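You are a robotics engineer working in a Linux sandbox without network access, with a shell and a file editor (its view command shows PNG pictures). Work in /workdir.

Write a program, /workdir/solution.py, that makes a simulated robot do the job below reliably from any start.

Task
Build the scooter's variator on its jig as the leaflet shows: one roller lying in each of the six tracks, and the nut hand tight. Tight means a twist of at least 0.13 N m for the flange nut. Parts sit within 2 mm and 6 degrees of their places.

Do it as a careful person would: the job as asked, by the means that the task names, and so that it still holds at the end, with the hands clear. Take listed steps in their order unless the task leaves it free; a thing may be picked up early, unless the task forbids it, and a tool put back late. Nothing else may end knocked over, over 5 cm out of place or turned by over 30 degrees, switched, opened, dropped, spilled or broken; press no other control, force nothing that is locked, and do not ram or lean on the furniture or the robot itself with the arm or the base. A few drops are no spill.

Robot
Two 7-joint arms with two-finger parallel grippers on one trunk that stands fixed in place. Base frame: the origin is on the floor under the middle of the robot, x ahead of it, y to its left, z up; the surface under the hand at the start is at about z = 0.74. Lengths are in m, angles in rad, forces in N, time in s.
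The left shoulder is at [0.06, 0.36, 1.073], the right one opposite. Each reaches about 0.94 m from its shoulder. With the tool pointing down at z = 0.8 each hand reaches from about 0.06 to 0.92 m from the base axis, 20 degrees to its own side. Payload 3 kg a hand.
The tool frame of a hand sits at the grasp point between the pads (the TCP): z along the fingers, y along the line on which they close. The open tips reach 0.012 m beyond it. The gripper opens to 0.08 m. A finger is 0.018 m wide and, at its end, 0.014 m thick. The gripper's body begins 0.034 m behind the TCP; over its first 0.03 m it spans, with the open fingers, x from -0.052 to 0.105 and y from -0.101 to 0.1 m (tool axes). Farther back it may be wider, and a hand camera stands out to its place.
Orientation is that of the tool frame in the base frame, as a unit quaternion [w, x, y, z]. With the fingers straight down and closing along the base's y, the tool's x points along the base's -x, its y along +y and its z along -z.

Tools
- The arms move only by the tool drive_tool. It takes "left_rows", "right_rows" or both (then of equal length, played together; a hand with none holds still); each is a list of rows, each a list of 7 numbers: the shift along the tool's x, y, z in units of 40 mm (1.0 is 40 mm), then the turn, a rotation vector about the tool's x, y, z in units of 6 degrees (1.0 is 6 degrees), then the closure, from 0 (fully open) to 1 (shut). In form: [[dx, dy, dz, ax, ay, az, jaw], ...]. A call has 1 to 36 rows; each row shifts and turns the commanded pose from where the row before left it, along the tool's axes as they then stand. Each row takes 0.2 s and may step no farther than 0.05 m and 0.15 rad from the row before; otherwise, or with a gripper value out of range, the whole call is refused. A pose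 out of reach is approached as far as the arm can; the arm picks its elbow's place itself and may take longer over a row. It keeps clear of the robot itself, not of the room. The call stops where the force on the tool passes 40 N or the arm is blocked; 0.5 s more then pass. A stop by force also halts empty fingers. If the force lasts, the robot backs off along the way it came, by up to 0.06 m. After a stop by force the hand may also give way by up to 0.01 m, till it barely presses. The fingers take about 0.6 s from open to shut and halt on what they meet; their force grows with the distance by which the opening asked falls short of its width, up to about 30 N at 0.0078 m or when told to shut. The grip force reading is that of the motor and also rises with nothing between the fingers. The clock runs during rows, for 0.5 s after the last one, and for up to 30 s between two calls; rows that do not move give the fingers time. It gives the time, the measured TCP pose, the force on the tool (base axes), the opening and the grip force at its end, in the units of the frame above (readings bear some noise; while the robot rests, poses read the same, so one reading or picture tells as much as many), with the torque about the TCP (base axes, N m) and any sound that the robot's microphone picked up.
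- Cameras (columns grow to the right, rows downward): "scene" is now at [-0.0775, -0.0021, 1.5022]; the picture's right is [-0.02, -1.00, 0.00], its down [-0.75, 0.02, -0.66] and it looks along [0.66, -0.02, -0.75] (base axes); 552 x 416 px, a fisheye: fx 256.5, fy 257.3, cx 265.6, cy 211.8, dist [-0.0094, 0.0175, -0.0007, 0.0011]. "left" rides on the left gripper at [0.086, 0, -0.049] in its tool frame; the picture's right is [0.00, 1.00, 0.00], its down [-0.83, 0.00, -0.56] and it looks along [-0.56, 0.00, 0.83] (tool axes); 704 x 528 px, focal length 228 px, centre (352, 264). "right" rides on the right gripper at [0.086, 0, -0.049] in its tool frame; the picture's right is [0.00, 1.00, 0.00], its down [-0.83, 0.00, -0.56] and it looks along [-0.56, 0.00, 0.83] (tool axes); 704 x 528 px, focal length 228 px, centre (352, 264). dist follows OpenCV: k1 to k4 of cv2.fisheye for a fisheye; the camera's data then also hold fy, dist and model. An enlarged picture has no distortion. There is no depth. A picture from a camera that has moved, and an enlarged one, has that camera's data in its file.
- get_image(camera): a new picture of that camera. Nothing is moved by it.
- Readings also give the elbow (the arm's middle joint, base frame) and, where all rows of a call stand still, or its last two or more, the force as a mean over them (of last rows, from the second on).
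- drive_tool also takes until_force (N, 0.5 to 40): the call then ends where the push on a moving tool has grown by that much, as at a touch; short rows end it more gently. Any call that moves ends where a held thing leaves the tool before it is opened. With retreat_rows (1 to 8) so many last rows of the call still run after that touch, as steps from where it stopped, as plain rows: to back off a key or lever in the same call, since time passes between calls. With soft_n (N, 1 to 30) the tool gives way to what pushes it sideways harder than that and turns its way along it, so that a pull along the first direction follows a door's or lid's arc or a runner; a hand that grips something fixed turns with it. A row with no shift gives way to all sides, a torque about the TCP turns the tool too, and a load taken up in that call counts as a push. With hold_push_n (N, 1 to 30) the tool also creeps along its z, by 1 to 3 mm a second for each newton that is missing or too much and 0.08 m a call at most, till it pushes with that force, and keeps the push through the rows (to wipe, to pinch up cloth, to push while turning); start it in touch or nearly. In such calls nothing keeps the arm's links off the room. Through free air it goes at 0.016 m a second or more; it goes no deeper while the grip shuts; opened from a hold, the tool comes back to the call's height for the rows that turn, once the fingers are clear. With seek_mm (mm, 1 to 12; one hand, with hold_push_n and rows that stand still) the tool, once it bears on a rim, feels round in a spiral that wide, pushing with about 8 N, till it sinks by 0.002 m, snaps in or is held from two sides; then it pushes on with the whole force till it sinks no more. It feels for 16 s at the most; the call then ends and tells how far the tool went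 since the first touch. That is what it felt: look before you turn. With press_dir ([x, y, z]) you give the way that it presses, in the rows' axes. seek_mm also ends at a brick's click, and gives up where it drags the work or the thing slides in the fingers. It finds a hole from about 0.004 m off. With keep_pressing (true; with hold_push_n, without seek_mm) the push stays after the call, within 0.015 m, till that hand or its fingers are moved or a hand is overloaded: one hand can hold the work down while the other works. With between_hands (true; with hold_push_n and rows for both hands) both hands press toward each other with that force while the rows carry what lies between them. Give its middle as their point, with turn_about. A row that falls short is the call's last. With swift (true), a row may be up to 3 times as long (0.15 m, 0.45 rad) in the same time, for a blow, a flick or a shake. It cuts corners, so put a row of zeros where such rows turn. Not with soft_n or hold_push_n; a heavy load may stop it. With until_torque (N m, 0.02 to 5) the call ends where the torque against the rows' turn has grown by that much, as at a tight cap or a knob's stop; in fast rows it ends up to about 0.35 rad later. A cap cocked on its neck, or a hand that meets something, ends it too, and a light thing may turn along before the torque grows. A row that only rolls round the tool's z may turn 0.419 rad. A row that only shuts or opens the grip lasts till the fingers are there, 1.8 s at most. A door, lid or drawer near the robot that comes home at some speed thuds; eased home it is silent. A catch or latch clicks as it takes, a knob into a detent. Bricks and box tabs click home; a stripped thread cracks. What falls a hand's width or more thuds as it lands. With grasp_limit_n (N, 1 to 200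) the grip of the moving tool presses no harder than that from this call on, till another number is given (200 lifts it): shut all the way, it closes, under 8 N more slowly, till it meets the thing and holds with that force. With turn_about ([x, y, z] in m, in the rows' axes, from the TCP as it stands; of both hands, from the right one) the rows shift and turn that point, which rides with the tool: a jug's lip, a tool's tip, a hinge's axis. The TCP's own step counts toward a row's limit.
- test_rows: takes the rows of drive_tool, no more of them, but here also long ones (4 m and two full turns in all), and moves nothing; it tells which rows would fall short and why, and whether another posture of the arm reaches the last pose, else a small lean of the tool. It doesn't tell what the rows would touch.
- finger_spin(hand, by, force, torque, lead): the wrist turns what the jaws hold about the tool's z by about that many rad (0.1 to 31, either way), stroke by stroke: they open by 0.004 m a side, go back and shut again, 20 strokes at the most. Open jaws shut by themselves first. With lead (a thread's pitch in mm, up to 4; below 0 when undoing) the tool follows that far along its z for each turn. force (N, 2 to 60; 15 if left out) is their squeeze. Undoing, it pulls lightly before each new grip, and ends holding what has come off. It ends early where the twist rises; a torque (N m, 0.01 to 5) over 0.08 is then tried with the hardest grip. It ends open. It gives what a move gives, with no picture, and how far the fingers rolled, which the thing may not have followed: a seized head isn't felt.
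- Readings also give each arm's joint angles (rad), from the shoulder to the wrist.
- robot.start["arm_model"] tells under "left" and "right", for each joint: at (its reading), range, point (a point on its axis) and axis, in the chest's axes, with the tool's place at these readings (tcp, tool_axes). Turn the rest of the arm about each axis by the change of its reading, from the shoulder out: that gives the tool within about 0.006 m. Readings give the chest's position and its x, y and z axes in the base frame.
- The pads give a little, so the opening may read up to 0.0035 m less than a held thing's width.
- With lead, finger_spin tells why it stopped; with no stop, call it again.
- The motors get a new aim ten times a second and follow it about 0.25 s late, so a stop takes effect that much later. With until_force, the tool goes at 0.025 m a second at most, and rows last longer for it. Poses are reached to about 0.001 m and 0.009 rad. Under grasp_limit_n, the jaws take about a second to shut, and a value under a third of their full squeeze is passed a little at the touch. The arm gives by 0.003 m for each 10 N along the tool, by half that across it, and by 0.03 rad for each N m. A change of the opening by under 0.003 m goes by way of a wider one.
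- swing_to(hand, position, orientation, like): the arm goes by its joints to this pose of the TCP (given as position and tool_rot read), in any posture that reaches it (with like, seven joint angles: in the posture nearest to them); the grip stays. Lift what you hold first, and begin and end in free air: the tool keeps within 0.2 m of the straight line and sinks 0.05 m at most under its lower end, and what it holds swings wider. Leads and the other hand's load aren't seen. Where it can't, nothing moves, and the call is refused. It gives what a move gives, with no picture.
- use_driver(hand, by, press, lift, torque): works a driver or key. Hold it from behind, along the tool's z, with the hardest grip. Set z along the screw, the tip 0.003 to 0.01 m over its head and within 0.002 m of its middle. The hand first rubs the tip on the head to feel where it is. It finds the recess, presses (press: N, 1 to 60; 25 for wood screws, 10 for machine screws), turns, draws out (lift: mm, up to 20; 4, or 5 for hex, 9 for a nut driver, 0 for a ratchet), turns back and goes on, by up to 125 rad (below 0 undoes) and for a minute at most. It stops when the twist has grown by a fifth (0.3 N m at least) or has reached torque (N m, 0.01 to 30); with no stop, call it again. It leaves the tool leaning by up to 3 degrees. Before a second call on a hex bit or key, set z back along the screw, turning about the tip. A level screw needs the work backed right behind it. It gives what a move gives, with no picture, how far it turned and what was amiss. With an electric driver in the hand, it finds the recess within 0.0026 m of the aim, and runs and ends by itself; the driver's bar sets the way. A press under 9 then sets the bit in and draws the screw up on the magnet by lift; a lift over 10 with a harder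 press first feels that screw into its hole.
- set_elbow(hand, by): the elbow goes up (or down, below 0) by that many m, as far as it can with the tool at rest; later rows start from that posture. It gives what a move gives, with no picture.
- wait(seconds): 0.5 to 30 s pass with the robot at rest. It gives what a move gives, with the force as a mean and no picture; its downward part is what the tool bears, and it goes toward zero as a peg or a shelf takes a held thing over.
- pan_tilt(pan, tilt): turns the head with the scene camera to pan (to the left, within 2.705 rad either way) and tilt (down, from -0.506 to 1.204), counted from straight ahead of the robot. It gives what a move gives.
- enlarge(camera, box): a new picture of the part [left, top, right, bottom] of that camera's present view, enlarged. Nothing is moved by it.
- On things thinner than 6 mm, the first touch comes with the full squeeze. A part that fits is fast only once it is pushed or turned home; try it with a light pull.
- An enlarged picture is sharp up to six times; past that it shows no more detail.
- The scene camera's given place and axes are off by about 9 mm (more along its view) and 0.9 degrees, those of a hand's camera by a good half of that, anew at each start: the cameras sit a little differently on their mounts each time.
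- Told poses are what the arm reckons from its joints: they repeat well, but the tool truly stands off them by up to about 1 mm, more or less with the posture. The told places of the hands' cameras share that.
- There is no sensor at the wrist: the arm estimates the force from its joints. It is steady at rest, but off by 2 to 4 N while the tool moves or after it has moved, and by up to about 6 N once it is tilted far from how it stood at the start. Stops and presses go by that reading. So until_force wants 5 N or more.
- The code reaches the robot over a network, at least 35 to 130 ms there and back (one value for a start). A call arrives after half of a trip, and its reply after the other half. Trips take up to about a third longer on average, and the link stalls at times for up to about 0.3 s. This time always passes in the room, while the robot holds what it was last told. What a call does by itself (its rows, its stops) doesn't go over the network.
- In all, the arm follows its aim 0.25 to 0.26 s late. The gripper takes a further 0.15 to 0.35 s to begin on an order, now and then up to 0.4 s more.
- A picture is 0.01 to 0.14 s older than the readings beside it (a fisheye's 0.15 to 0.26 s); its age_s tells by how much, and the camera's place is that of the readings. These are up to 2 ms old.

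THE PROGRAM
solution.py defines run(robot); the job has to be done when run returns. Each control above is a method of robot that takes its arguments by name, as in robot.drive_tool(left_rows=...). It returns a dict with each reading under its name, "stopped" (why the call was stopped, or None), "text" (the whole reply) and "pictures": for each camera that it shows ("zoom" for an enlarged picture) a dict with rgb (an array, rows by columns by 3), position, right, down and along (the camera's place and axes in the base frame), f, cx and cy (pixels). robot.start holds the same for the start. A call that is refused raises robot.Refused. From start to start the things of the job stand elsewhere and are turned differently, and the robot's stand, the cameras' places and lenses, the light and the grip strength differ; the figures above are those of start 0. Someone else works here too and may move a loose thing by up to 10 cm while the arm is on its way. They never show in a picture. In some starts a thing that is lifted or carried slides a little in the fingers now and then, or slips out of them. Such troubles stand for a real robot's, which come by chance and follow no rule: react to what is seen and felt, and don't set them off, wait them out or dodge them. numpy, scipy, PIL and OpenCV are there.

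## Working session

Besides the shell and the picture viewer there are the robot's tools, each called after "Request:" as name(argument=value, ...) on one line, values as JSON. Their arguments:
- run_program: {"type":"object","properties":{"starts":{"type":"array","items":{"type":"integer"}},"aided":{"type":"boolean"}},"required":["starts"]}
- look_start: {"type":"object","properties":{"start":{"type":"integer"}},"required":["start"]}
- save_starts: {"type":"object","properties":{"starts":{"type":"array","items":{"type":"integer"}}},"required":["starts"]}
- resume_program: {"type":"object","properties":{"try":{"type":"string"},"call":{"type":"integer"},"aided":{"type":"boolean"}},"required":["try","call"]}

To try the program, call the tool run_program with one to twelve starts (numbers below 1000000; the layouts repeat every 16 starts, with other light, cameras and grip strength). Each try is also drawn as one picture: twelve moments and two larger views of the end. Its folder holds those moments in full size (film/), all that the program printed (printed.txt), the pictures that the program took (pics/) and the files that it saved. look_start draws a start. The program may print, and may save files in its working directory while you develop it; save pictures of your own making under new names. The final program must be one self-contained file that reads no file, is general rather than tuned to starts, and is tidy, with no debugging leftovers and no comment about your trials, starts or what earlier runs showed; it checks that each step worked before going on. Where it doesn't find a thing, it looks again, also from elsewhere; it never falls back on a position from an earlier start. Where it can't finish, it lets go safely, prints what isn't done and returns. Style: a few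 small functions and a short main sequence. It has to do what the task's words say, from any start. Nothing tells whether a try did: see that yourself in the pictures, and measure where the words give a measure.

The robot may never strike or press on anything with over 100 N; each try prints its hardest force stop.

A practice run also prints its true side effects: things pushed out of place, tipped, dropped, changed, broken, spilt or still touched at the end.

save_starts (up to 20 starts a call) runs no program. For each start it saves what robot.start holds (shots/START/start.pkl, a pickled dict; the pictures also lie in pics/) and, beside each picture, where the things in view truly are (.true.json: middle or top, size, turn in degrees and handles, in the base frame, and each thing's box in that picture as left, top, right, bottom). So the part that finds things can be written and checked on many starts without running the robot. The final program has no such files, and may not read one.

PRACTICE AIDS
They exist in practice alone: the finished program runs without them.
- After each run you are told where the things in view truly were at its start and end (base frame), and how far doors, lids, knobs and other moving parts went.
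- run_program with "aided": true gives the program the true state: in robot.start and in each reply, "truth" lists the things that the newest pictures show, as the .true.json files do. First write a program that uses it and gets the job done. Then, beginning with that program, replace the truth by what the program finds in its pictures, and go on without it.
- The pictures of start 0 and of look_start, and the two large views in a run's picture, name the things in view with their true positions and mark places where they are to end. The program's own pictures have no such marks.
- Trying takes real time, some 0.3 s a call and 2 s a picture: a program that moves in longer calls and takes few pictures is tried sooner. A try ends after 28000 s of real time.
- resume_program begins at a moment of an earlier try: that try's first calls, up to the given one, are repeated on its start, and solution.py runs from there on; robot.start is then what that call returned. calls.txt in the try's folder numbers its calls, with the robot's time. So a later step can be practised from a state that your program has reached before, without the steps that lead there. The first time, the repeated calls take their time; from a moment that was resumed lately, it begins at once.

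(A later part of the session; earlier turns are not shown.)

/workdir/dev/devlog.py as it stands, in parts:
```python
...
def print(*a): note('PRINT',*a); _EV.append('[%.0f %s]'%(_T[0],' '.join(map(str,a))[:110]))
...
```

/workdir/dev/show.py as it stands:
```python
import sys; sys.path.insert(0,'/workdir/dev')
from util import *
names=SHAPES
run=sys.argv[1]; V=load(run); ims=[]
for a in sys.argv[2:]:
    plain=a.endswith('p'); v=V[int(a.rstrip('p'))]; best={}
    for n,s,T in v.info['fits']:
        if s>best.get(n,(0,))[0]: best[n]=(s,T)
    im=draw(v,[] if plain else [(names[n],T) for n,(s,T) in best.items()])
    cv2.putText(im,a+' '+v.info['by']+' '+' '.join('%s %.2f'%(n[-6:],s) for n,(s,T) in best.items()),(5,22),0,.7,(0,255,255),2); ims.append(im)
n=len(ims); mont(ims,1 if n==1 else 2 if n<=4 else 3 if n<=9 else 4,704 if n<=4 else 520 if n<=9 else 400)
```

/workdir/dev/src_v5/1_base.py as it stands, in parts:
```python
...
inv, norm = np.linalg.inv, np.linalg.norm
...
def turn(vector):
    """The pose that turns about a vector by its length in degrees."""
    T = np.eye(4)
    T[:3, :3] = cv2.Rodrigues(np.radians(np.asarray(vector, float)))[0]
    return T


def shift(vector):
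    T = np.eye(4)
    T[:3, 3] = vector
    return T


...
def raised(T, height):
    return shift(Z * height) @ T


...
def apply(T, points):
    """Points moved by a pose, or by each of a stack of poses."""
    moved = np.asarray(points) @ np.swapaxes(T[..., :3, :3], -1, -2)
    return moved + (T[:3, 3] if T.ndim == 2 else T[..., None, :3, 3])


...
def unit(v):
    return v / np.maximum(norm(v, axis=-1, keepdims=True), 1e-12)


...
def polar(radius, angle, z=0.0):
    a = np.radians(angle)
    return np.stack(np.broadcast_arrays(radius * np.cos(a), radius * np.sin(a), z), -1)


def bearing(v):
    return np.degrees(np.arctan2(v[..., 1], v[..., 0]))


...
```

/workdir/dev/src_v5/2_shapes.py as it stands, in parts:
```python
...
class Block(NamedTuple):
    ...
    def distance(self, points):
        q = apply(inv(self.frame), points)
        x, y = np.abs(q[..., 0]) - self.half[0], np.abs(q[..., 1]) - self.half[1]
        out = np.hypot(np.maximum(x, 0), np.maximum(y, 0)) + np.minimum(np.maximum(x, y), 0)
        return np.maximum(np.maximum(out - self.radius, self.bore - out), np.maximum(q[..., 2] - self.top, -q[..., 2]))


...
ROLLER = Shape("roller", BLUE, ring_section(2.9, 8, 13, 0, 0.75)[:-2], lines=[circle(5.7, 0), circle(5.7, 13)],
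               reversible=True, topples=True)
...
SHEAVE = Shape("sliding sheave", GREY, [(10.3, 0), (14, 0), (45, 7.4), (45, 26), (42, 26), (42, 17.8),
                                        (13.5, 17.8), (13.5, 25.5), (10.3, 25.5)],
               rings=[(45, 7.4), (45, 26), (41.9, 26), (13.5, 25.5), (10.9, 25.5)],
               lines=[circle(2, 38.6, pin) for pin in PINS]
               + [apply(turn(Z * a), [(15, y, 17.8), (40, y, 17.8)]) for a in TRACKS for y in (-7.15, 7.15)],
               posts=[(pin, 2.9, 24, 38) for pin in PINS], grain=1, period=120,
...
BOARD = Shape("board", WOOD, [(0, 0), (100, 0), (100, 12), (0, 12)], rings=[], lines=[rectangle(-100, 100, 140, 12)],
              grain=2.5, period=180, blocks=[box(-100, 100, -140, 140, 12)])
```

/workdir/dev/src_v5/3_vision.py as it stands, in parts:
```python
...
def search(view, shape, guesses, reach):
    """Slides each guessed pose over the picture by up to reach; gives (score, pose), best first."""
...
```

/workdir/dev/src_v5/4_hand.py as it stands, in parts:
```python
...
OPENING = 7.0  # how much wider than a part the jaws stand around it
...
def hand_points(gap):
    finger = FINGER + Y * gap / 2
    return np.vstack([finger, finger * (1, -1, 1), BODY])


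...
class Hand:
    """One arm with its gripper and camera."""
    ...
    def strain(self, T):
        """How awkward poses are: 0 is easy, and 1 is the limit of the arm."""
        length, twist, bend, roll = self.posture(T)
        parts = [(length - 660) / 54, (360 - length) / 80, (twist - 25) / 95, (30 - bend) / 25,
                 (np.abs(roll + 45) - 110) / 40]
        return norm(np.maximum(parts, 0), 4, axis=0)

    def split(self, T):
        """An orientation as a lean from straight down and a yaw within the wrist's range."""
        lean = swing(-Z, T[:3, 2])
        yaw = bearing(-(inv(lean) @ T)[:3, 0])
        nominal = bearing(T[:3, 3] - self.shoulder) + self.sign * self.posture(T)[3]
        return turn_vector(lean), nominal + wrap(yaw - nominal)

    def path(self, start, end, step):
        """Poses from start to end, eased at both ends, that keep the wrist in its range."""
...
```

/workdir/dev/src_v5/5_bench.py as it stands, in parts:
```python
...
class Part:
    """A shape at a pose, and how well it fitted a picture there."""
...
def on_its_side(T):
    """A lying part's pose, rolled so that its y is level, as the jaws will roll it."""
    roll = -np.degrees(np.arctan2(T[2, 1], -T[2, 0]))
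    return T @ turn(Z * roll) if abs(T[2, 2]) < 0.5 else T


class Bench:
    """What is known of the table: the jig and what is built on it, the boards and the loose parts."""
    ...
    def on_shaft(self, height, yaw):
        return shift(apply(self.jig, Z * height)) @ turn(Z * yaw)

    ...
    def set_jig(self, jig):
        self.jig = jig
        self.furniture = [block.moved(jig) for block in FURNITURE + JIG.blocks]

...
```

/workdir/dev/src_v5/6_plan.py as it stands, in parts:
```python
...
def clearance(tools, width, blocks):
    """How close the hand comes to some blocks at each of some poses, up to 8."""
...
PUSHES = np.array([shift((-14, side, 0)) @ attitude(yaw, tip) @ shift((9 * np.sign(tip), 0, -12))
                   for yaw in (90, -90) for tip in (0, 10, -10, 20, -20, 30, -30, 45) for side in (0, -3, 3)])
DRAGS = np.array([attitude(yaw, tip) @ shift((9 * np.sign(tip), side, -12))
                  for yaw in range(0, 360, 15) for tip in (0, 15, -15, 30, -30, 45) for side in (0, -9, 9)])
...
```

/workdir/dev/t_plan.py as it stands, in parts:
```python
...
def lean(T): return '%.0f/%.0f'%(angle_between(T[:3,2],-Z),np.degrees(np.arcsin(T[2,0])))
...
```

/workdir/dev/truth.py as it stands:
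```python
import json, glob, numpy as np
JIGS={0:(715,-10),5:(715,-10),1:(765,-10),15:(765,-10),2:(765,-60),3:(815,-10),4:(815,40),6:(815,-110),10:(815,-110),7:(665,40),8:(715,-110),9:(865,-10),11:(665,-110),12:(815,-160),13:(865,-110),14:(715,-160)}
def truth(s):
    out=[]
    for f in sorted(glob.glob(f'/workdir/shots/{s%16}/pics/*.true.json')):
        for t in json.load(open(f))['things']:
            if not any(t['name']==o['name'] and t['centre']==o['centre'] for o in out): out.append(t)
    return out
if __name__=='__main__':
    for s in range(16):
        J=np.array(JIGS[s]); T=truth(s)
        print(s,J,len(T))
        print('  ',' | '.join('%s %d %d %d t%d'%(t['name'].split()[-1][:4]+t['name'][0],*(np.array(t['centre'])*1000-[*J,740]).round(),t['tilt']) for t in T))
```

```bash
cd /workdir && cat dev/t_plan.py; grep -E "refit" runs/036_start117/log.txt | tail -1
```

```text
import sys; sys.path.insert(0,'/workdir/dev')
import time; t0=time.time()
from util import *
from truth import *
from multiprocessing import Pool
print('import',time.time()-t0,{k.name:len(v) for k,v in GRIPS.items()})
class R: start={f'{s}_{k}':v for s in ('left','right') for k,v in (('position',[.4,0,1]),('tool_rot',[0,0,1,0]))}
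def lean(T): return '%.0f/%.0f'%(angle_between(T[:3,2],-Z),np.degrees(np.arcsin(T[2,0])))
def scene(s):
    f=f'/tmp/scene{s}.pkl'
    B=Bench([Hand(R,'right'),Hand(R,'left')]); names={x.name:x for x in list(ORDER)+[BOARD]}
    try: J,bo,si=pickle.load(open(f,'rb'))
    except Exception:
        V,J=tiles(s); J=raised(J['right'],740-J['right'][2,3]); B.set_jig(J)
        wide=[v for v in V if 1/v.scale(v.info['point'])>0.7]
        for v in wide: B.find_board(v,1 if v.info['side']=='left' else -1)
        rc=B.recognise; B.recognise=lambda v,*a:(lambda p:(p.score>.66 and p.shape.period==120 and B.sightings.append(p),p)[1])(rc(v,*a))
        for v in V:
            if v not in wide: B.find_parts(v)
        bo={k:p.pose for k,p in B.boards.items()}; si=[(p.shape.name,p.pose,p.score) for p in B.loose]; pickle.dump((J,bo,si),open(f,'wb'))
    B.set_jig(J); B.boards={k:Part(BOARD,T) for k,T in bo.items()}; B.sightings=[Part(names[n],T,sc) for n,T,sc in si]
    return B
def fake_turn(B,angle):
    sh,=B.fitted(SHEAVE); B.move_built(sh,sh.pose@turn(Z*angle),ROTOR); B.log.append('T%.0f'%angle)
import util; util.turn_sheave=fake_turn
def one(s):
    B=scene(s); out=['== %d'%s]; B.log=[]
    for shape in [x for x in ORDER for _ in range(ORDER[x])]:
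        t0=time.process_time(); line=shape.name.split()[-1][:4]; B.log=[]
        if shape in ON_SHEAVE: bring_seat_near(B,shape); line+=''.join(B.log)
        t1=time.process_time()-t0
        goals=[g for seat in B.free_seats(shape) for g in releases(shape,seat)]
        p=None
        for k in range(4):
            parts=[p for p in B.loose if p.shape is shape]
            if not parts: line+=' none'; break
            p=choose(B,parts,goals)
            if not p: line+=' SHOVE %.0f'%plan_shove(B,parts[0])[0]; B.forget(parts[0].middle,1); break
            line+=' %s%.0f %s>%s'%(p.hand.side[0],p.cost,lean(p.start@p.grip.tool),lean(p.goal@p.grip.tool))+' PINCH'*bool(p.grip.cost==0 and p.grip.width==2*shape.radius+1)
            B.forget(p.part.middle,1)
            if not p.stopover: break
            line+=' STAGE(t%.0f)'%angle_between(p.goal[:3,2],Z); B.sightings.append(B.settled(shape,p.goal))
        g=p.goal if p else goals[0][1]
        seat=min(B.free_seats(shape),key=lambda T:norm(apply(T,shape.middle)-apply(g,shape.middle)))
        if shape is ROLLER: line+=" up%.1f"%(apply(g,shape.middle)-apply(seat,shape.middle))[2]+(" g%.1f,%.1f"%tuple(apply(inv(p.grip.tool),shape.middle)[[0,2]]) if p else "")
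        if shape is SHEAVE: seat=placed(g,seat[:3,3])
        B.built.append(Part(shape,seat)); t=time.process_time()-t0; out+=[line+(' %.0f/%.0fs'%(t1,t) if t>4 else '')]*bool(not p or p.cost>8 or k>0 or shape is ROLLER or B.log)
    h,g,m,l=plan_strokes(B); out.append('strokes %s %d..%d tip %.0f'%(h.side,m,l,np.degrees(np.arcsin(g.tool[2,0]))))
    return ' | '.join(out)
if __name__=='__main__':
    for o in Pool(2).imap(one,[int(a) for a in sys.argv[1:]] or range(16)): print(o,flush=True)
 757.0 c406    fit refit 131 sliding sheave 0.90 [714.9   -9.75 789.24] ax[-0. -0.  1.] yaw 68.0
```

```bash
cd /workdir && export OMP_NUM_THREADS=1 && cat > dev/t_drag3.py <<'E'
import sys; sys.path.insert(0,'/workdir/dev')
from t_plan import *
B=Bench([Hand(R,'right'),Hand(R,'left')]); B.set_jig(shift((714.69,-9.84,740))@turn(Z*-0.1))
B.boards={-1:Part(BOARD,shift((638.69,-284.64,739.58))@turn(Z*-.3))}; B.built=[Part(SHEAVE,B.on_shaft(49.2,68))]
T=shift((752.5,-222.05,748.4))@turn(Z*116.4)@turn(Y*90); part=Part(ROLLER,on_its_side(T)); print(part.middle-B.jig[:3,3])
blocks, points = B.blocks(part), apply(part.pose, part.shape.points) - part.middle
foot, top = points[:, 2].min() + 1, points[:, 2].max(); h=B.hands[0]
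for a in range(0,360,15):
    way=polar(24,a); track = part.middle + np.linspace(0, 1, 12)[:, None] * way
    room = np.min([block.distance(track) for block in blocks if block.summit > part.middle[2] - 3], axis=0)
    if room.min()<min(room[0],11)-1: continue
    rear = turn(Z * bearing(way)) @ shift(X * ((points @ unit(way)).min() - 3)) @ PUSHES
    for name,tools in (('foot',raised(rear,foot)),('top',raised(rear,top-2.5)),('drag',raised(DRAGS,top))):
        tools=shift(part.middle)@tools
        c=np.min([clearance(shift(s*way)@tools,-OPENING,blocks) for s in (0,.3,1)],axis=0); k=c.argmax()
        pts=apply(tools[k],hand_points(-OPENING)); d=np.array([b.distance(pts) for b in blocks]); i,j=np.unravel_index(d.argmin(),d.shape)
        print(a,'room %.1f %.1f'%(room[0],room.min()),name,'best clearance %.1f'%c[k],lean(tools[k]),'yaw %.0f'%bearing(-tools[k][:3,0]),'block',i,hand_points(-OPENING)[j],'strain %.2f'%h.strain(tools[k]))
E
python3 dev/t_drag3.py
```

```text
import 0.7493226528167725 {'dark shim': 66, 'bright washer': 76, 'steel sleeve': 170, 'sliding sheave': 44, 'ramp plate': 328, 'guide bush': 637, 'flange nut': 400, 'pin': 55, 'roller': 180}
[  34.92 -206.39    8.4 ]
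0 room 8.8 8.7 foot best clearance -5.1 45/45 yaw 90 block 17 [-9.  -3.5  7.5] strain 0.19
0 room 8.8 8.7 top best clearance -1.0 45/45 yaw 90 block 17 [-9.  -3.5 12. ] strain 0.19
0 room 8.8 8.7 drag best clearance -2.0 45/45 yaw 150 block 1 [ 9. 14. 12.] strain 0.73
15 room 8.8 8.8 foot best clearance -5.1 45/45 yaw 105 block 17 [-9.  -3.5  7.5] strain 0.31
15 room 8.8 8.8 top best clearance -0.3 45/45 yaw 105 block 17 [-9.  -3.5 12. ] strain 0.30
15 room 8.8 8.8 drag best clearance 0.2 45/45 yaw 165 block 1 [ 9. 14. 12.] strain 0.99
30 room 8.8 8.8 foot best clearance -5.1 45/45 yaw 120 block 17 [-9.  -3.5  7.5] strain 0.44
30 room 8.8 8.8 top best clearance -0.4 45/45 yaw 120 block 17 [-9.  -3.5 12. ] strain 0.43
30 room 8.8 8.8 drag best clearance 0.6 45/45 yaw 165 block 1 [ 9. 14. 12.] strain 0.99
45 room 8.8 8.8 foot best clearance -5.1 45/45 yaw 135 block 17 [-9.  -3.5  7.5] strain 0.61
45 room 8.8 8.8 top best clearance -1.5 45/45 yaw 135 block 17 [-9.  -3.5 12. ] strain 0.60
45 room 8.8 8.8 drag best clearance 0.6 45/45 yaw 165 block 1 [ 9. 14. 12.] strain 0.99
60 room 8.8 8.8 foot best clearance -5.1 45/45 yaw 150 block 17 [-9.   0.   7.5] strain 0.81
60 room 8.8 8.8 top best clearance -2.2 45/45 yaw 150 block 1 [  9. -14.  12.] strain 0.80
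60 room 8.8 8.8 drag best clearance 3.7 45/45 yaw 180 block 1 [ 9. 14. -2.] strain 1.40
75 room 8.8 8.8 foot best clearance -5.1 45/45 yaw 165 block 17 [-9.  14.   7.5] strain 1.08
75 room 8.8 8.8 top best clearance -4.5 45/45 yaw 165 block 1 [  9. -14.  12.] strain 1.07
75 room 8.8 8.8 drag best clearance 3.7 45/45 yaw 180 block 1 [ 9. 14. -2.] strain 1.40
90 room 8.8 8.8 foot best clearance -8.1 45/45 yaw 180 block 1 [ 9. 14. 12.] strain 1.46
90 room 8.8 8.8 top best clearance -7.9 10/10 yaw -0 block 2 [ -14. -100.  -31.] strain 0.00
90 room 8.8 8.8 drag best clearance 3.7 45/45 yaw 180 block 1 [ 9. 14. -2.] strain 1.40
```

```bash
cd /workdir && for s in 122 126; do echo == $s; grep -B9 "shifted in the fingers" runs/036_start$s/log.txt | grep -E "PICK|held|regard|set_gap|inspect r" | cut -c1-220; done; echo == 112; grep -B14 -A3 "slipped out" runs/036_start112/log.txt | cut -c1-200 | grep -v refit | sed 's/STOP.*//' ; grep -B4 -A1 "slipped out" runs/036_start1{15,18,21,26}/log.txt -h | cut -c1-200
```

```text
== 122
 486.9 c274  PICK roller right cost 6.46 w 13 lean 0 tip -0 -> lean 15 tip 15 goal [ 809.15 -133.2   812.02] ax[ 1.    0.04 -0.  ] yaw 92.3 held [-12.2   0.   13.6] gz 72.0
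 492.4 c277      r set_gap<pick<pick 1 [ 750.3 -503.   773.4] err [-0.03  0.05 -0.46] 0.3 gap 11.9 F [ 1.  -0.7 -0.7] Mz -0.01 st 0.00 q -41 46 53 17 m40  
 498.1 c280    look 87 right regard [ 816.67 -133.22  833.82] 16.40
 498.1 c280    fit regard 87 roller 0.43 [ 810.11 -139.64  834.33] ax[1.   0.02 0.02] yaw 91.6
 498.1 c280    held True [-12.26  -0.45   7.44] change [-0.   -0.45 -5.7 ] [-1.45  0.03  0.82]
 631.9 c352  PICK roller right cost 7.82 w 13 lean 0 tip -0 -> lean 15 tip 15 goal [ 809.36 -132.51  812.39] ax[1.   0.04 0.  ] yaw 92.5 held [-12.2   0.   13.6] gz 72.4
 637.7 c355      r set_gap<pick<pick 1 [649.7 -55.5 762. ] err [ 0.03 -0.14  0.03] 0.4 gap 11.9 F [-0.2 -0.6  0.6] Mz 0.01 st 0.00 q -122 -68 59 31 m-3  
 645.1 c358    look 109 right regard [ 816.1  -132.85  834.34] 16.40
 645.1 c358    fit regard 109 roller 0.40 [ 810.07 -140.05  834.54] ax[1.   0.05 0.02] yaw 93.0
 645.1 c358    held True [-12.24   0.     7.67] change [ 0.    0.   -5.96] [-0.89 -0.01 -0.2 ]
 946.0 c493  PICK roller right cost 7.54 w 13 lean 0 tip -0 -> lean 15 tip 15 goal [809.42 -86.48 812.25] ax[-0.87 -0.5  -0.  ] yaw -60.3 held [-12.2   0.   13.6] gz 72.2
 951.2 c496      r set_gap<pick<pick 1 [634.9 -84.4 761.9] err [ 0.37 -0.07 -0.03] 0.0 gap 11.9 F [ 0.3 -0.5  0.5] Mz -0.02 st 0.00 q -21 26 35 -21 m-4  
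 957.6 c499    look 145 right regard [803.78 -88.9  834.71] 16.40
 957.6 c499    fit regard 145 roller 0.36 [812.63 -90.95 835.63] ax[-0.88 -0.48 -0.01] yaw -61.3
 957.6 c499    held True [-11.92  -0.03  18.49] change [ 0.   -0.03  4.92] [-0.07  0.04  0.85]
1254.1 c657  PICK roller right cost 7.07 w 13 lean 0 tip -0 -> lean 15 tip 15 goal [809.41 -86.33 812.06] ax[-0.87 -0.5  -0.  ] yaw -60.3 held [-12.2   0.   13.6] gz 72.1
1259.5 c660      r set_gap<pick<pick 1 [650.6 -70.8 761.6] err [ 0.79 -0.33 -0.18] 0.3 gap 12.1 F [ 0.9 -0.7  0.2] Mz -0.02 st 0.00 q -41 49 46 -31 m-2  
1266.1 c663    look 188 right regard [804.22 -89.75 834.52] 16.40
1266.1 c663    fit regard 188 roller 0.39 [812.72 -90.91 834.71] ax[-0.88 -0.48 -0.  ] yaw -61.2
1266.1 c663    held True [-11.67  -0.26  17.98] change [-0.   -0.26  4.56] [-0.15  0.03  0.54]
== 126
 249.9 c131  PICK roller right cost 4.11 w 13 lean 15 tip 15 -> lean 15 tip 15 goal [ 697.18 -143.86  812.19] ax[-0.47 -0.88  0.  ] yaw -27.9 held [-12.2   0.   13.6] gz 72.2
 256.1 c134      r set_gap<pick<pick 1 [ 566.4 -389.5  776.3] err [-0.33  0.   -0.06] 0.3 gap 11.8 F [ 0.9 -1.3  2.5] Mz -0.05 st 0.00 q -17 24 42 13 m22  
 266.4 c138    look 51 right regard [ 693.65 -149.51  833.46] 16.40
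 266.4 c138    fit regard 51 roller 0.49 [ 700.24 -145.92  833.64] ax[-0.46 -0.89  0.01] yaw -27.1
 266.4 c138    held True [-12.44   0.19  17.17] change [0.   0.19 3.7 ] [-0.11  0.02 -0.88]
== 112
 430.2 c263      r feel<lay_roller<build_in 6 [703.4  -1.1 838.3] err [ 0.76 -0.5  10.3 ] 0.2 gap 11.8 F [-0.4 -0.8 -0.3] Mz -0.07 st 0.00 q 27 -46 49 -93 m-106 
 431.6 c264      r move<lay_roller<build_in 3 [705.   -2.5 849.8] err [-0.53 -0.29 -0.2 ] 0.1 gap 11.8 F [-1.8 -2.1 -3.7] Mz -0.25 st 0.00 q 28 -46 50 -94 m-106  
 431.6 c265    look 85 right lay_roller [715.31  -9.45 812.  ] 52
 433.0 c266      r move<lay_roller<build_in 2 [703.2  -3.2 842. ] err [-0.28  0.19  0.02] 0.2 gap 11.8 F [-0.6 -0.4  1. ] Mz -0.10 st 0.00 q 27 -46 49 -93 m-106  
 434.8 c267      r feel<lay_roller<build_in 6 [702.8  -2.9 837.2] err [ 1.16 -0.54  9.22] 0.2 gap 11.8 F [0.9 0.3 1.3] Mz -0.10 st 0.00 q 27 -46 49 -93 m-106 
 436.1 c268      r move<lay_roller<build_in 3 [704.6  -3.6 849.9] err [ 0.08  0.37 -0.08] 0.2 gap 11.8 F [ 0.2 -0.3 -1.9] Mz -0.21 st 0.00 q 28 -45 50 -94 m-106  
 436.1 c269    look 86 right lay_roller [715.31  -9.45 812.  ] 52
 437.4 c270      r move<lay_roller<build_in 2 [704.5  -2.1 841.5] err [-0.17 -0.93 -0.51] 0.2 gap 11.8 F [-2.1 -2.5 -0.6] Mz -0.12 st 0.00 q 27 -46 50 -93 m-106  
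 438.9 c271      r feel<lay_roller<build_in 6 [703.6  -1.2 838.6] err [ 0.76 -1.06 10.59] 0.2 gap 11.8 F [-0.5 -1.7  1.4] Mz -0.05 st 0.00 q 27 -46 49 -93 m-106 
 440.2 c272      r move<lay_roller<build_in 3 [705.2  -2.7 849.8] err [-0.52 -0.95 -0.21] 0.1 gap 11.8 F [-3.9 -4.3 -2.4] Mz -0.31 st 0.00 q 27 -45 50 -94 m-106  
 440.2 c272  PRINT Setback: the roller does not go into its track.
 443.7 c273      r travel<carry<set_down 22 [582.5  17.1 841.4] err [58.24 -7.59 54.33] 28.8 gap 0.0 F [-0.5  0.   0.3] Mz -0.08 st 0.00 q 25 -28 41 -33 m-46 
 443.7 c273  PRINT Setback: the roller has slipped out of the fingers.
 445.3 c274      r set_gap<let_go<clear_hands 1 [583.   17.2 841.4] err [0.5 0.1 0. ] 0.2 gap 8.0 F [ 1.  -0.5 -3.1] Mz -0.10 st 0.00 q 24 -29 41 -33 m-47  ['heard: thud, thud']
 446.7 c275      r let_go<clear_hands<recover 4 [582.4  17.1 886.6] err [-0.1  0.   0.2] 0.2 gap 8.0 F [-1.8 -0.1 -1.4] Mz -0.07 st 0.00 q 27 -26 45 -35 m-47  
 451.4 c276      r travel<park<scan 20 [ 402.7 -480.8 1000.5] err [ 2.7  -0.8   0.47] 0.5 gap 8.0 F [ 0.8  0.3 -0.7] Mz -0.06 st 0.66 q 5 3 50 -22 m-20  
--
 596.8 c369      l feel<lay_roller<build_in 6 [702.6 -16.5 837.6] err [ 0.77 -0.32  9.59] 0.4 gap 11.8 F [ 1.5 -3.4  1.4] Mz -0.25 st 0.00 q -3 -17 44 -104 m-103 
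 598.1 c370      l move<lay_roller<build_in 3 [704.9 -14.3 850. ] err [ 0.24  0.18 -0.01] 0.4 gap 11.8 F [ 2.  -0.5 -0.5] Mz -0.06 st 0.00 q -3 -17 45 -105 m-103  
 598.1 c371    look 112 left lay_roller [715.31  -9.45 812.  ] 52
 599.5 c372      l move<lay_roller<build_in 2 [704.4 -16.3 842.1] err [-0.29  0.04  0.02] 0.4 gap 11.8 F [ 1.3 -0.6  1.9] Mz -0.20 st 0.00 q -3 -17 45 -105 m-103  
 601.0 c373      l feel<lay_roller<build_in 6 [704.1 -16.2 837.7] err [1.21 1.22 9.62] 0.4 gap 11.8 F [ 0.2 -0.2  2.3] Mz -0.12 st 0.00 q -3 -17 44 -104 m-103 
 602.2 c374      l move<lay_roller<build_in 3 [705.5 -15.8 850.2] err [-0.22 -0.08  0.12] 0.4 gap 11.8 F [ 0.2  0.1 -1.5] Mz -0.16 st 0.00 q -3 -17 45 -105 m-103  
 602.2 c375    look 113 left lay_roller [715.31  -9.45 812.  ] 52
 603.6 c376      l move<lay_roller<build_in 2 [703.4 -14.7 842.3] err [-0.03 -0.1   0.25] 0.2 gap 11.8 F [ 1.7 -0.3  0.3] Mz -0.16 st 0.00 q -3 -17 44 -105 m-103  
 605.4 c377      l feel<lay_roller<build_in 6 [702.5 -16.5 837.5] err [ 0.87 -0.82  9.45] 0.6 gap 11.8 F [ 1.  -2.5  2.4] Mz -0.14 st 0.00 q -3 -17 43 -104 m-103 
 606.6 c378      l move<lay_roller<build_in 3 [704.2 -14.6 849.3] err [-0.26 -0.62 -0.75] 0.4 gap 11.8 F [ 2.2 -4.9 -3.9] Mz -0.11 st 0.00 q -2 -17 44 -105 m-104  
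 606.6 c378  PRINT Setback: the roller does not go into its track.
 611.2 c379      l travel<carry<set_down 26 [552.7  30.2 834.9] err [ 32.38 -10.99  46.48] 21.4 gap 0.0 F [1.1 0.8 1.6] Mz -0.23 st 0.00 q -13 6 33 -20 m-13 
 611.2 c379  PRINT Setback: the roller has slipped out of the fingers.
 612.4 c380      l set_gap<let_go<clear_hands 1 [552.9  30.4 835.1] err [0.2 0.2 0.2] 0.1 gap 8.0 F [0.8 0.1 0.7] Mz -0.26 st 0.00 q -13 6 33 -20 m-13  
 613.9 c381      l let_go<clear_hands<recover 4 [553.   30.3 880.8] err [0.3 0.1 0.9] 0.1 gap 8.0 F [ 1.3  0.5 -1.1] Mz -0.15 st 0.00 q -14 4 38 -19 m-13  
 617.7 c382      l travel<scan<recover 12 [625.9  33.2 971.1] err [0.24 0.26 0.27] 0.3 gap 80.0 F [0.5 0.4 0.7] Mz -0.08 st 0.00 q -19 15 70 21 m27  
 215.8 c105      r feel<pick<pick 8 [ 672.1 -464.1  762.1] err [ 0.08 -0.46  0.34] 0.2 gap 19.7 F [0.8 1.2 1.9] Mz 0.18 st 0.00 q 3 -4 30 -62 m-64  
 217.0 c106      r set_gap<pick<pick 1 [ 672.  -464.2  761.9] err [-0.02 -0.56  0.14] 0.2 gap 12.0 F [1.1 1.2 1.8] Mz 0.23 st 0.00 q 3 -4 30 -62 m-64  
 218.3 c107      r move<pick<pick 4 [ 672.1 -463.9  782.2] err [ 0.16 -0.32  0.44] 0.2 gap 12.0 F [ 1.2  0.2 -0.2] Mz -0.14 st 0.00 q 3 -4 32 -62 m-64  
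 222.5 c108      r travel<carry<lay_roller 32 [ 738.3 -230.4  854.2] err [ -62.48 -216.27    3.97] 69.1 gap 0.0 F [-0.7  0.3 -0.6] Mz 0.05 st 0.00 q 20 -20 34 -105 m-119 STOP RAISED 
 222.5 c108  PRINT Setback: the roller has slipped out of the fingers.
 223.7 c109      r set_gap<let_go<clear_hands 1 [ 738.6 -232.   854.2] err [ 0.3 -1.6  0. ] 0.3 gap 8.0 F [-0.1  0.   1. ] Mz -0.03 st 0.00 q 20 -20 34 -105 m-118  
--
 972.2 c559      r feel<pick<pick 8 [ 619.2 -161.9  762.2] err [-0.1   0.28  0.51] 0.2 gap 19.5 F [ 0.4 -2.3 -0.2] Mz 0.06 st 0.12 q -24 30 31 -30 m-9  
 973.7 c560      r set_gap<pick<pick 1 [ 619.2 -161.9  762.2] err [-0.1   0.28  0.51] 0.2 gap 11.9 F [-0.1 -1.9 -0.3] Mz 0.12 st 0.12 q -24 30 31 -30 m-9  
 975.1 c561      r move<pick<pick 4 [ 619.4 -161.9  782.5] err [0.15 0.19 0.81] 0.2 gap 11.9 F [ 0.  -1.4 -0.3] Mz 0.03 st 0.05 q -25 29 32 -29 m-9  
 979.2 c562      r travel<carry<lay_roller 24 [ 766.  -111.5  876.5] err [-39.44 -13.37  25.7 ] 21.6 gap 0.0 F [-0.8 -2.4 -0.3] Mz 0.20 st 0.00 q -19 3 52 -87 m-79 STOP RAISED 
 979.2 c562  PRINT Setback: the roller has slipped out of the fingers.
 980.4 c563      r set_gap<let_go<clear_hands 1 [ 765.7 -111.4  876.6] err [-0.3  0.1  0.1] 0.0 gap 7.9 F [-1.7 -1.6 -0.3] Mz 0.07 st 0.00 q -19 3 52 -87 m-79  
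--
1611.2 c934      r travel<pick<pick 5 [674.2 -35.1 792.1] err [ 0.07  0.22 -0.39] 0.1 gap 32.7 F [-1.2 -1.8  0.5] Mz 0.05 st 0.00 q -20 21 61 1 m11  
1613.2 c935      r feel<pick<pick 7 [674.9 -35.5 757.3] err [ 0.77 -0.18 -0.19] 0.1 gap 32.7 F [ 0.4 -1.7  0. ] Mz 0.13 st 0.00 q -19 22 59 1 m11  
1614.5 c936      r set_gap<pick<pick 1 [674.8 -35.7 757. ] err [ 0.67 -0.38 -0.49] 0.1 gap 25.1 F [-1.1 -1.2 -0.1] Mz 0.08 st 0.00 q -19 22 59 1 m10  
1615.9 c937      r move<pick<pick 4 [674.8 -36.  777.6] err [ 0.67 -0.68  0.11] 0.1 gap 0.0 F [-0.5 -1.7 -0.6] Mz -0.10 st 0.00 q -19 21 60 1 m11 STOP RAISED 
1615.9 c937  PRINT Setback: the ramp plate has slipped out of the fingers.
1617.2 c938      r set_gap<let_go<clear_hands 1 [674.8 -36.  777.6] err [0. 0. 0.] 0.0 gap 7.9 F [-0.5 -1.7 -0.8] Mz -0.13 st 0.00 q -19 21 60 1 m11  
--
 663.3 c313      r feel<pick<pick 8 [678.8 -40.9 760.1] err [ 0.19 -0.27  0.  ] 0.2 gap 19.3 F [-0.3  0.2 -0.2] Mz 0.13 st 0.00 q 8 -9 41 2 m-3  
 664.5 c314      r set_gap<pick<pick 1 [678.8 -40.9 760. ] err [ 0.19 -0.27 -0.1 ] 0.2 gap 12.2 F [ 0.3  0.6 -0.7] Mz 0.11 st 0.00 q 8 -9 41 2 m-3  
 665.9 c315      r move<pick<pick 4 [678.4 -41.  779.8] err [-0.24 -0.3  -0.3 ] 0.2 gap 12.2 F [ 0.3  0.  -2.1] Mz 0.03 st 0.00 q 8 -9 42 2 m-3  
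 667.9 c316      r travel<carry<set_down 7 [678.4 -40.8 786. ] err [ 0.36 -0.52  0.62] 0.3 gap 0.0 F [0.  0.  0.3] Mz 0.00 st 0.00 q 8 -9 42 2 m-3 STOP RAISED 
 667.9 c316  PRINT Setback: the roller has slipped out of the fingers.
 668.9 c317      r set_gap<let_go<clear_hands 1 [678.5 -40.8 786. ] err [0.1 0.  0. ] 0.2 gap 8.0 F [-0.5  0.3  0.1] Mz 0.05 st 0.00 q 8 -9 42 2 m-3  
--
 391.6 c213      r feel<pick<pick 7 [ 756.1 -292.8  764.5] err [ 0.68 -0.52  0.19] 0.2 gap 19.8 F [-0.2 -0.3  2.3] Mz 0.14 st 0.00 q -5 -12 53 -58 m-56  
 392.8 c214      r set_gap<pick<pick 1 [ 756.1 -292.8  764.5] err [ 0.68 -0.52  0.19] 0.2 gap 11.8 F [-0.3 -0.2  1.7] Mz 0.16 st 0.00 q -5 -12 53 -58 m-56  
 394.1 c215      r move<pick<pick 4 [ 756.  -292.8  784.4] err [ 0.17 -0.41  0.1 ] 0.2 gap 11.8 F [-0.2 -2.1 -2.3] Mz 0.01 st 0.00 q -5 -12 55 -58 m-56  
 396.9 c216      r travel<carry<lay_roller 30 [ 756.3 -292.9  955.3] err [  54.7  -139.43  104.87] 77.7 gap 0.0 F [-0.3  0.7  0.9] Mz 0.22 st 0.00 q -4 -12 70 -61 m-60 STOP RAISED ['heard: thud']
 396.9 c216  PRINT Setback: the roller has slipped out of the fingers.
 400.8 c217      r travel<scan<recover 17 [ 625.2 -285.8  962.1] err [-0.18  0.18 -0.8 ] 0.1 gap 80.0 F [ 1.3 -2.5  0. ] Mz 0.03 st 0.00 q -10 4 62 4 m6  
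```

```bash
cd /workdir && export OMP_NUM_THREADS=1; grep -h "fit regard .* roller" runs/036_start1*/log.txt | awk '{print $7}' | sort -n | uniq -c | awk '{printf "%s:%s ",$2,$1}'; python3 dev/show.py 036_start122 87 109 145 188 87p 145p
```

```text
0.33:3 0.36:1 0.38:1 0.39:1 0.40:1 0.43:1 0.44:2 0.45:1 0.46:2 0.47:7 0.48:6 0.49:5 0.50:5 0.51:7 0.52:14 0.53:6 0.54:10 0.55:12 0.56:11 0.57:10 0.58:16 0.59:10 0.60:12 0.61:12 0.62:8 0.63:9 0.64:8 0.65:7 0.66:5 0.67:5 0.68:4 0.69:6 0.70:5 0.71:6 0.72:4 0.73:1 0.74:3 0.75:1 0.78:1 0.82:1 0.83:1 
```

View /tmp/m.png

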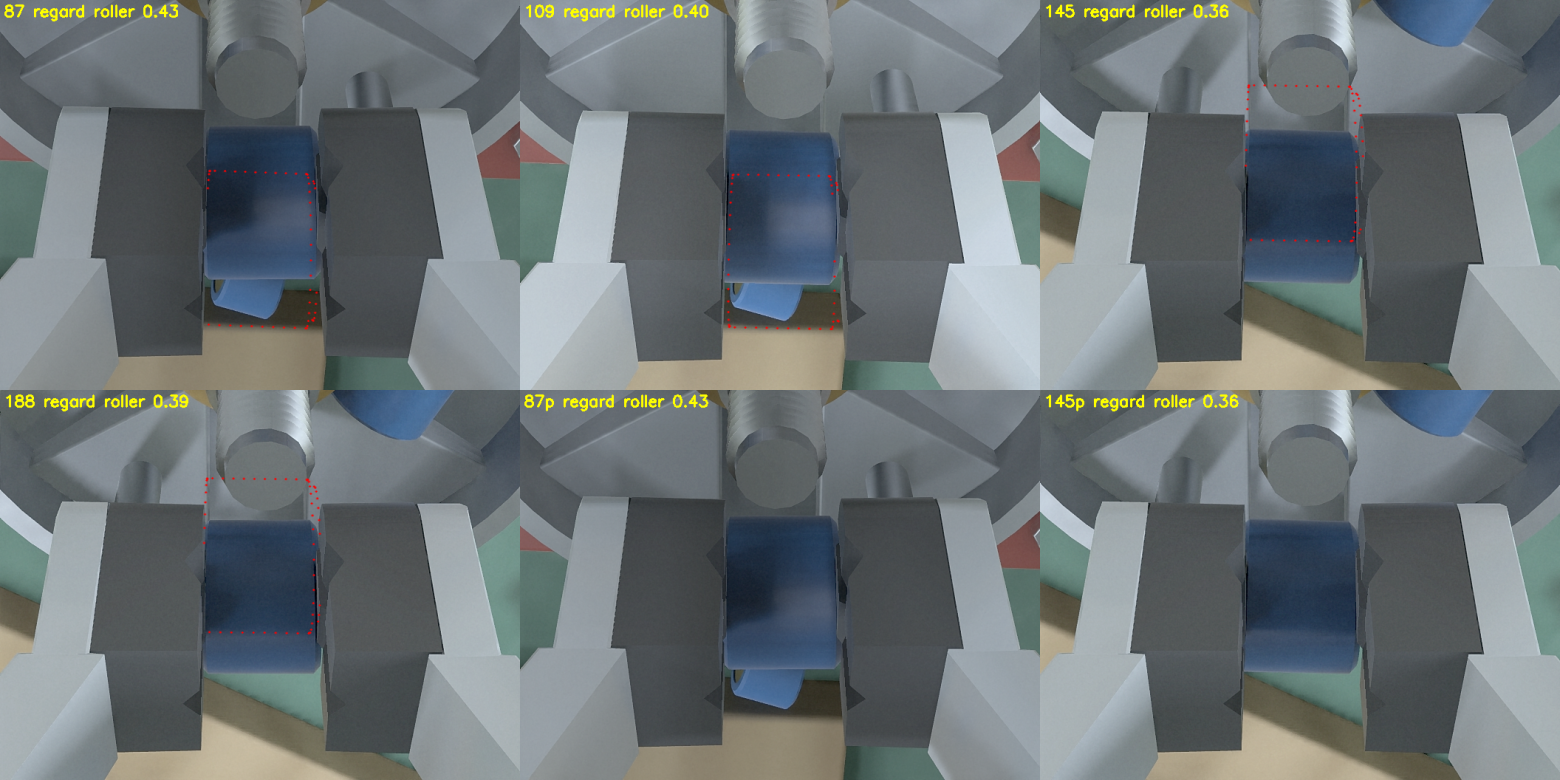

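```bash
cd /workdir && cat > dev/t_held.py <<'E'
import re,glob,sys,numpy as np
for f in sorted(sum([glob.glob(f'/workdir/runs/{a}*/log.txt') for a in sys.argv[1:]],[])):
    out=[];n=0;last='';first=False
    for l in open(f):
        if ' PICK ' in l: last=l.split('PICK ')[1].split(' cost')[0].split()[-2]; g=re.search(r'held \[(.*?)\]',l)[1].split(); n+=1; first=True
        if ' fit regard' in l: sc=re.search(r' (\d\.\d\d) \[',l)[1]
        m=re.search(r'held (True|False) \[.*?\] change \[(.*?)\] \[(.*?)\]',l)
        if m:
            c=np.array(m[2].split(),float); r=np.array(m[3].split(),float)
            if first and (np.linalg.norm(c)>1.6 or np.linalg.norm(r)>5 or m[1]=='False'): out.append(f'#{n} {last}({g[0]},{g[2]}) {sc} {c.round(1).tolist()} r{np.linalg.norm(r):.0f}')
            first=False
        if 'slipped out' in l: out.append(f'#{n} DROP {last}({g[0]},{g[2]})')
    print(f.split('/')[-2],n,' | '.join(out))
E
python3 dev/t_held.py 036 028
```

```text
028_start100 7 
028_start101 6 
028_start102 9 
028_start103 10 #10 roller(8.5,14.) 0.31 [0.0, 0.0, 0.0] r0
028_start104 15 #9 roller(7.,13.5) 0.22 [0.0, 0.0, 0.0] r0
028_start106 10 #9 roller(7.,13.5) 0.35 [0.0, 0.0, 0.0] r0
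028_start107 6 #5 roller(-8.5,14.) 0.27 [0.0, 0.0, 0.0] r0
028_start111 8 #2 sleeve(1.13,12.42) 0.77 [-0.5, 0.1, 2.8] r0 | #5 DROP roller(8.5,14.)
028_start96 7 #4 roller(-8.5,14.) 0.34 [0.0, 0.0, 0.0] r0 | #5 roller(-8.5,14.) 0.29 [0.0, 0.0, 0.0] r0
028_start97 8 #3 DROP sheave(-3.86,18.04)
028_start98 18 #5 roller(-9.,13.) 0.40 [0.0, 0.0, 4.0] r1 | #10 roller(-8.5,14.) 0.26 [0.0, 0.0, 0.0] r0
028_start99 18 #5 roller(-9.5,11.) 0.41 [0.0, -0.4, 1.9] r1 | #7 roller(9.5,11.) 0.15 [0.0, 0.0, 0.0] r0 | #14 washer(0.82,10.74) 0.63 [0.4, 0.1, 2.1] r0 | #15 DROP nut(0.29,12.2) | #17 nut(6.93,11.5) 0.00 [0.0, 0.0, 0.0] r0 | #18 DROP nut(-1.71,12.2)
036_start112 13 #6 DROP roller(-12.2,13.6) | #8 DROP roller(-12.2,13.6)
036_start113 30 
036_start114 32 #21 bush(-4.5,9.) 0.61 [-0.5, 1.0, -1.6] r4
036_start115 18 #4 DROP roller(-12.2,13.6)
036_start116 34 #26 bush(-6.5,11.5) 0.26 [0.0, 0.0, 0.0] r0
036_start117 11 
036_start118 29 #14 DROP roller(-12.2,13.6) | #20 roller(-12.2,13.6) 0.60 [0.0, 0.0, 2.0] r2 | #23 DROP plate(-2.67,11.3)
036_start121 14 #1 shim(-2.19,7.75) 0.78 [1.3, 0.2, 1.2] r2 | #13 DROP roller(-2.,12.)
036_start122 19 #8 roller(-12.2,13.6) 0.43 [-0.0, -0.4, -5.7] r2 | #10 roller(-12.2,13.6) 0.40 [0.0, 0.0, -6.0] r1 | #15 roller(-12.2,13.6) 0.36 [0.0, -0.0, 4.9] r1 | #16 roller(-12.2,13.6) 0.33 [0.0, 0.0, 0.0] r0 | #19 roller(-12.2,13.6) 0.39 [-0.0, -0.3, 4.6] r1
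036_start124 23 #13 roller(-12.2,13.6) 0.52 [0.0, 0.4, -2.1] r1
036_start125 21 
036_start126 22 #6 roller(-12.2,13.6) 0.49 [0.0, 0.2, 3.7] r1 | #8 DROP roller(-12.2,13.6)
```

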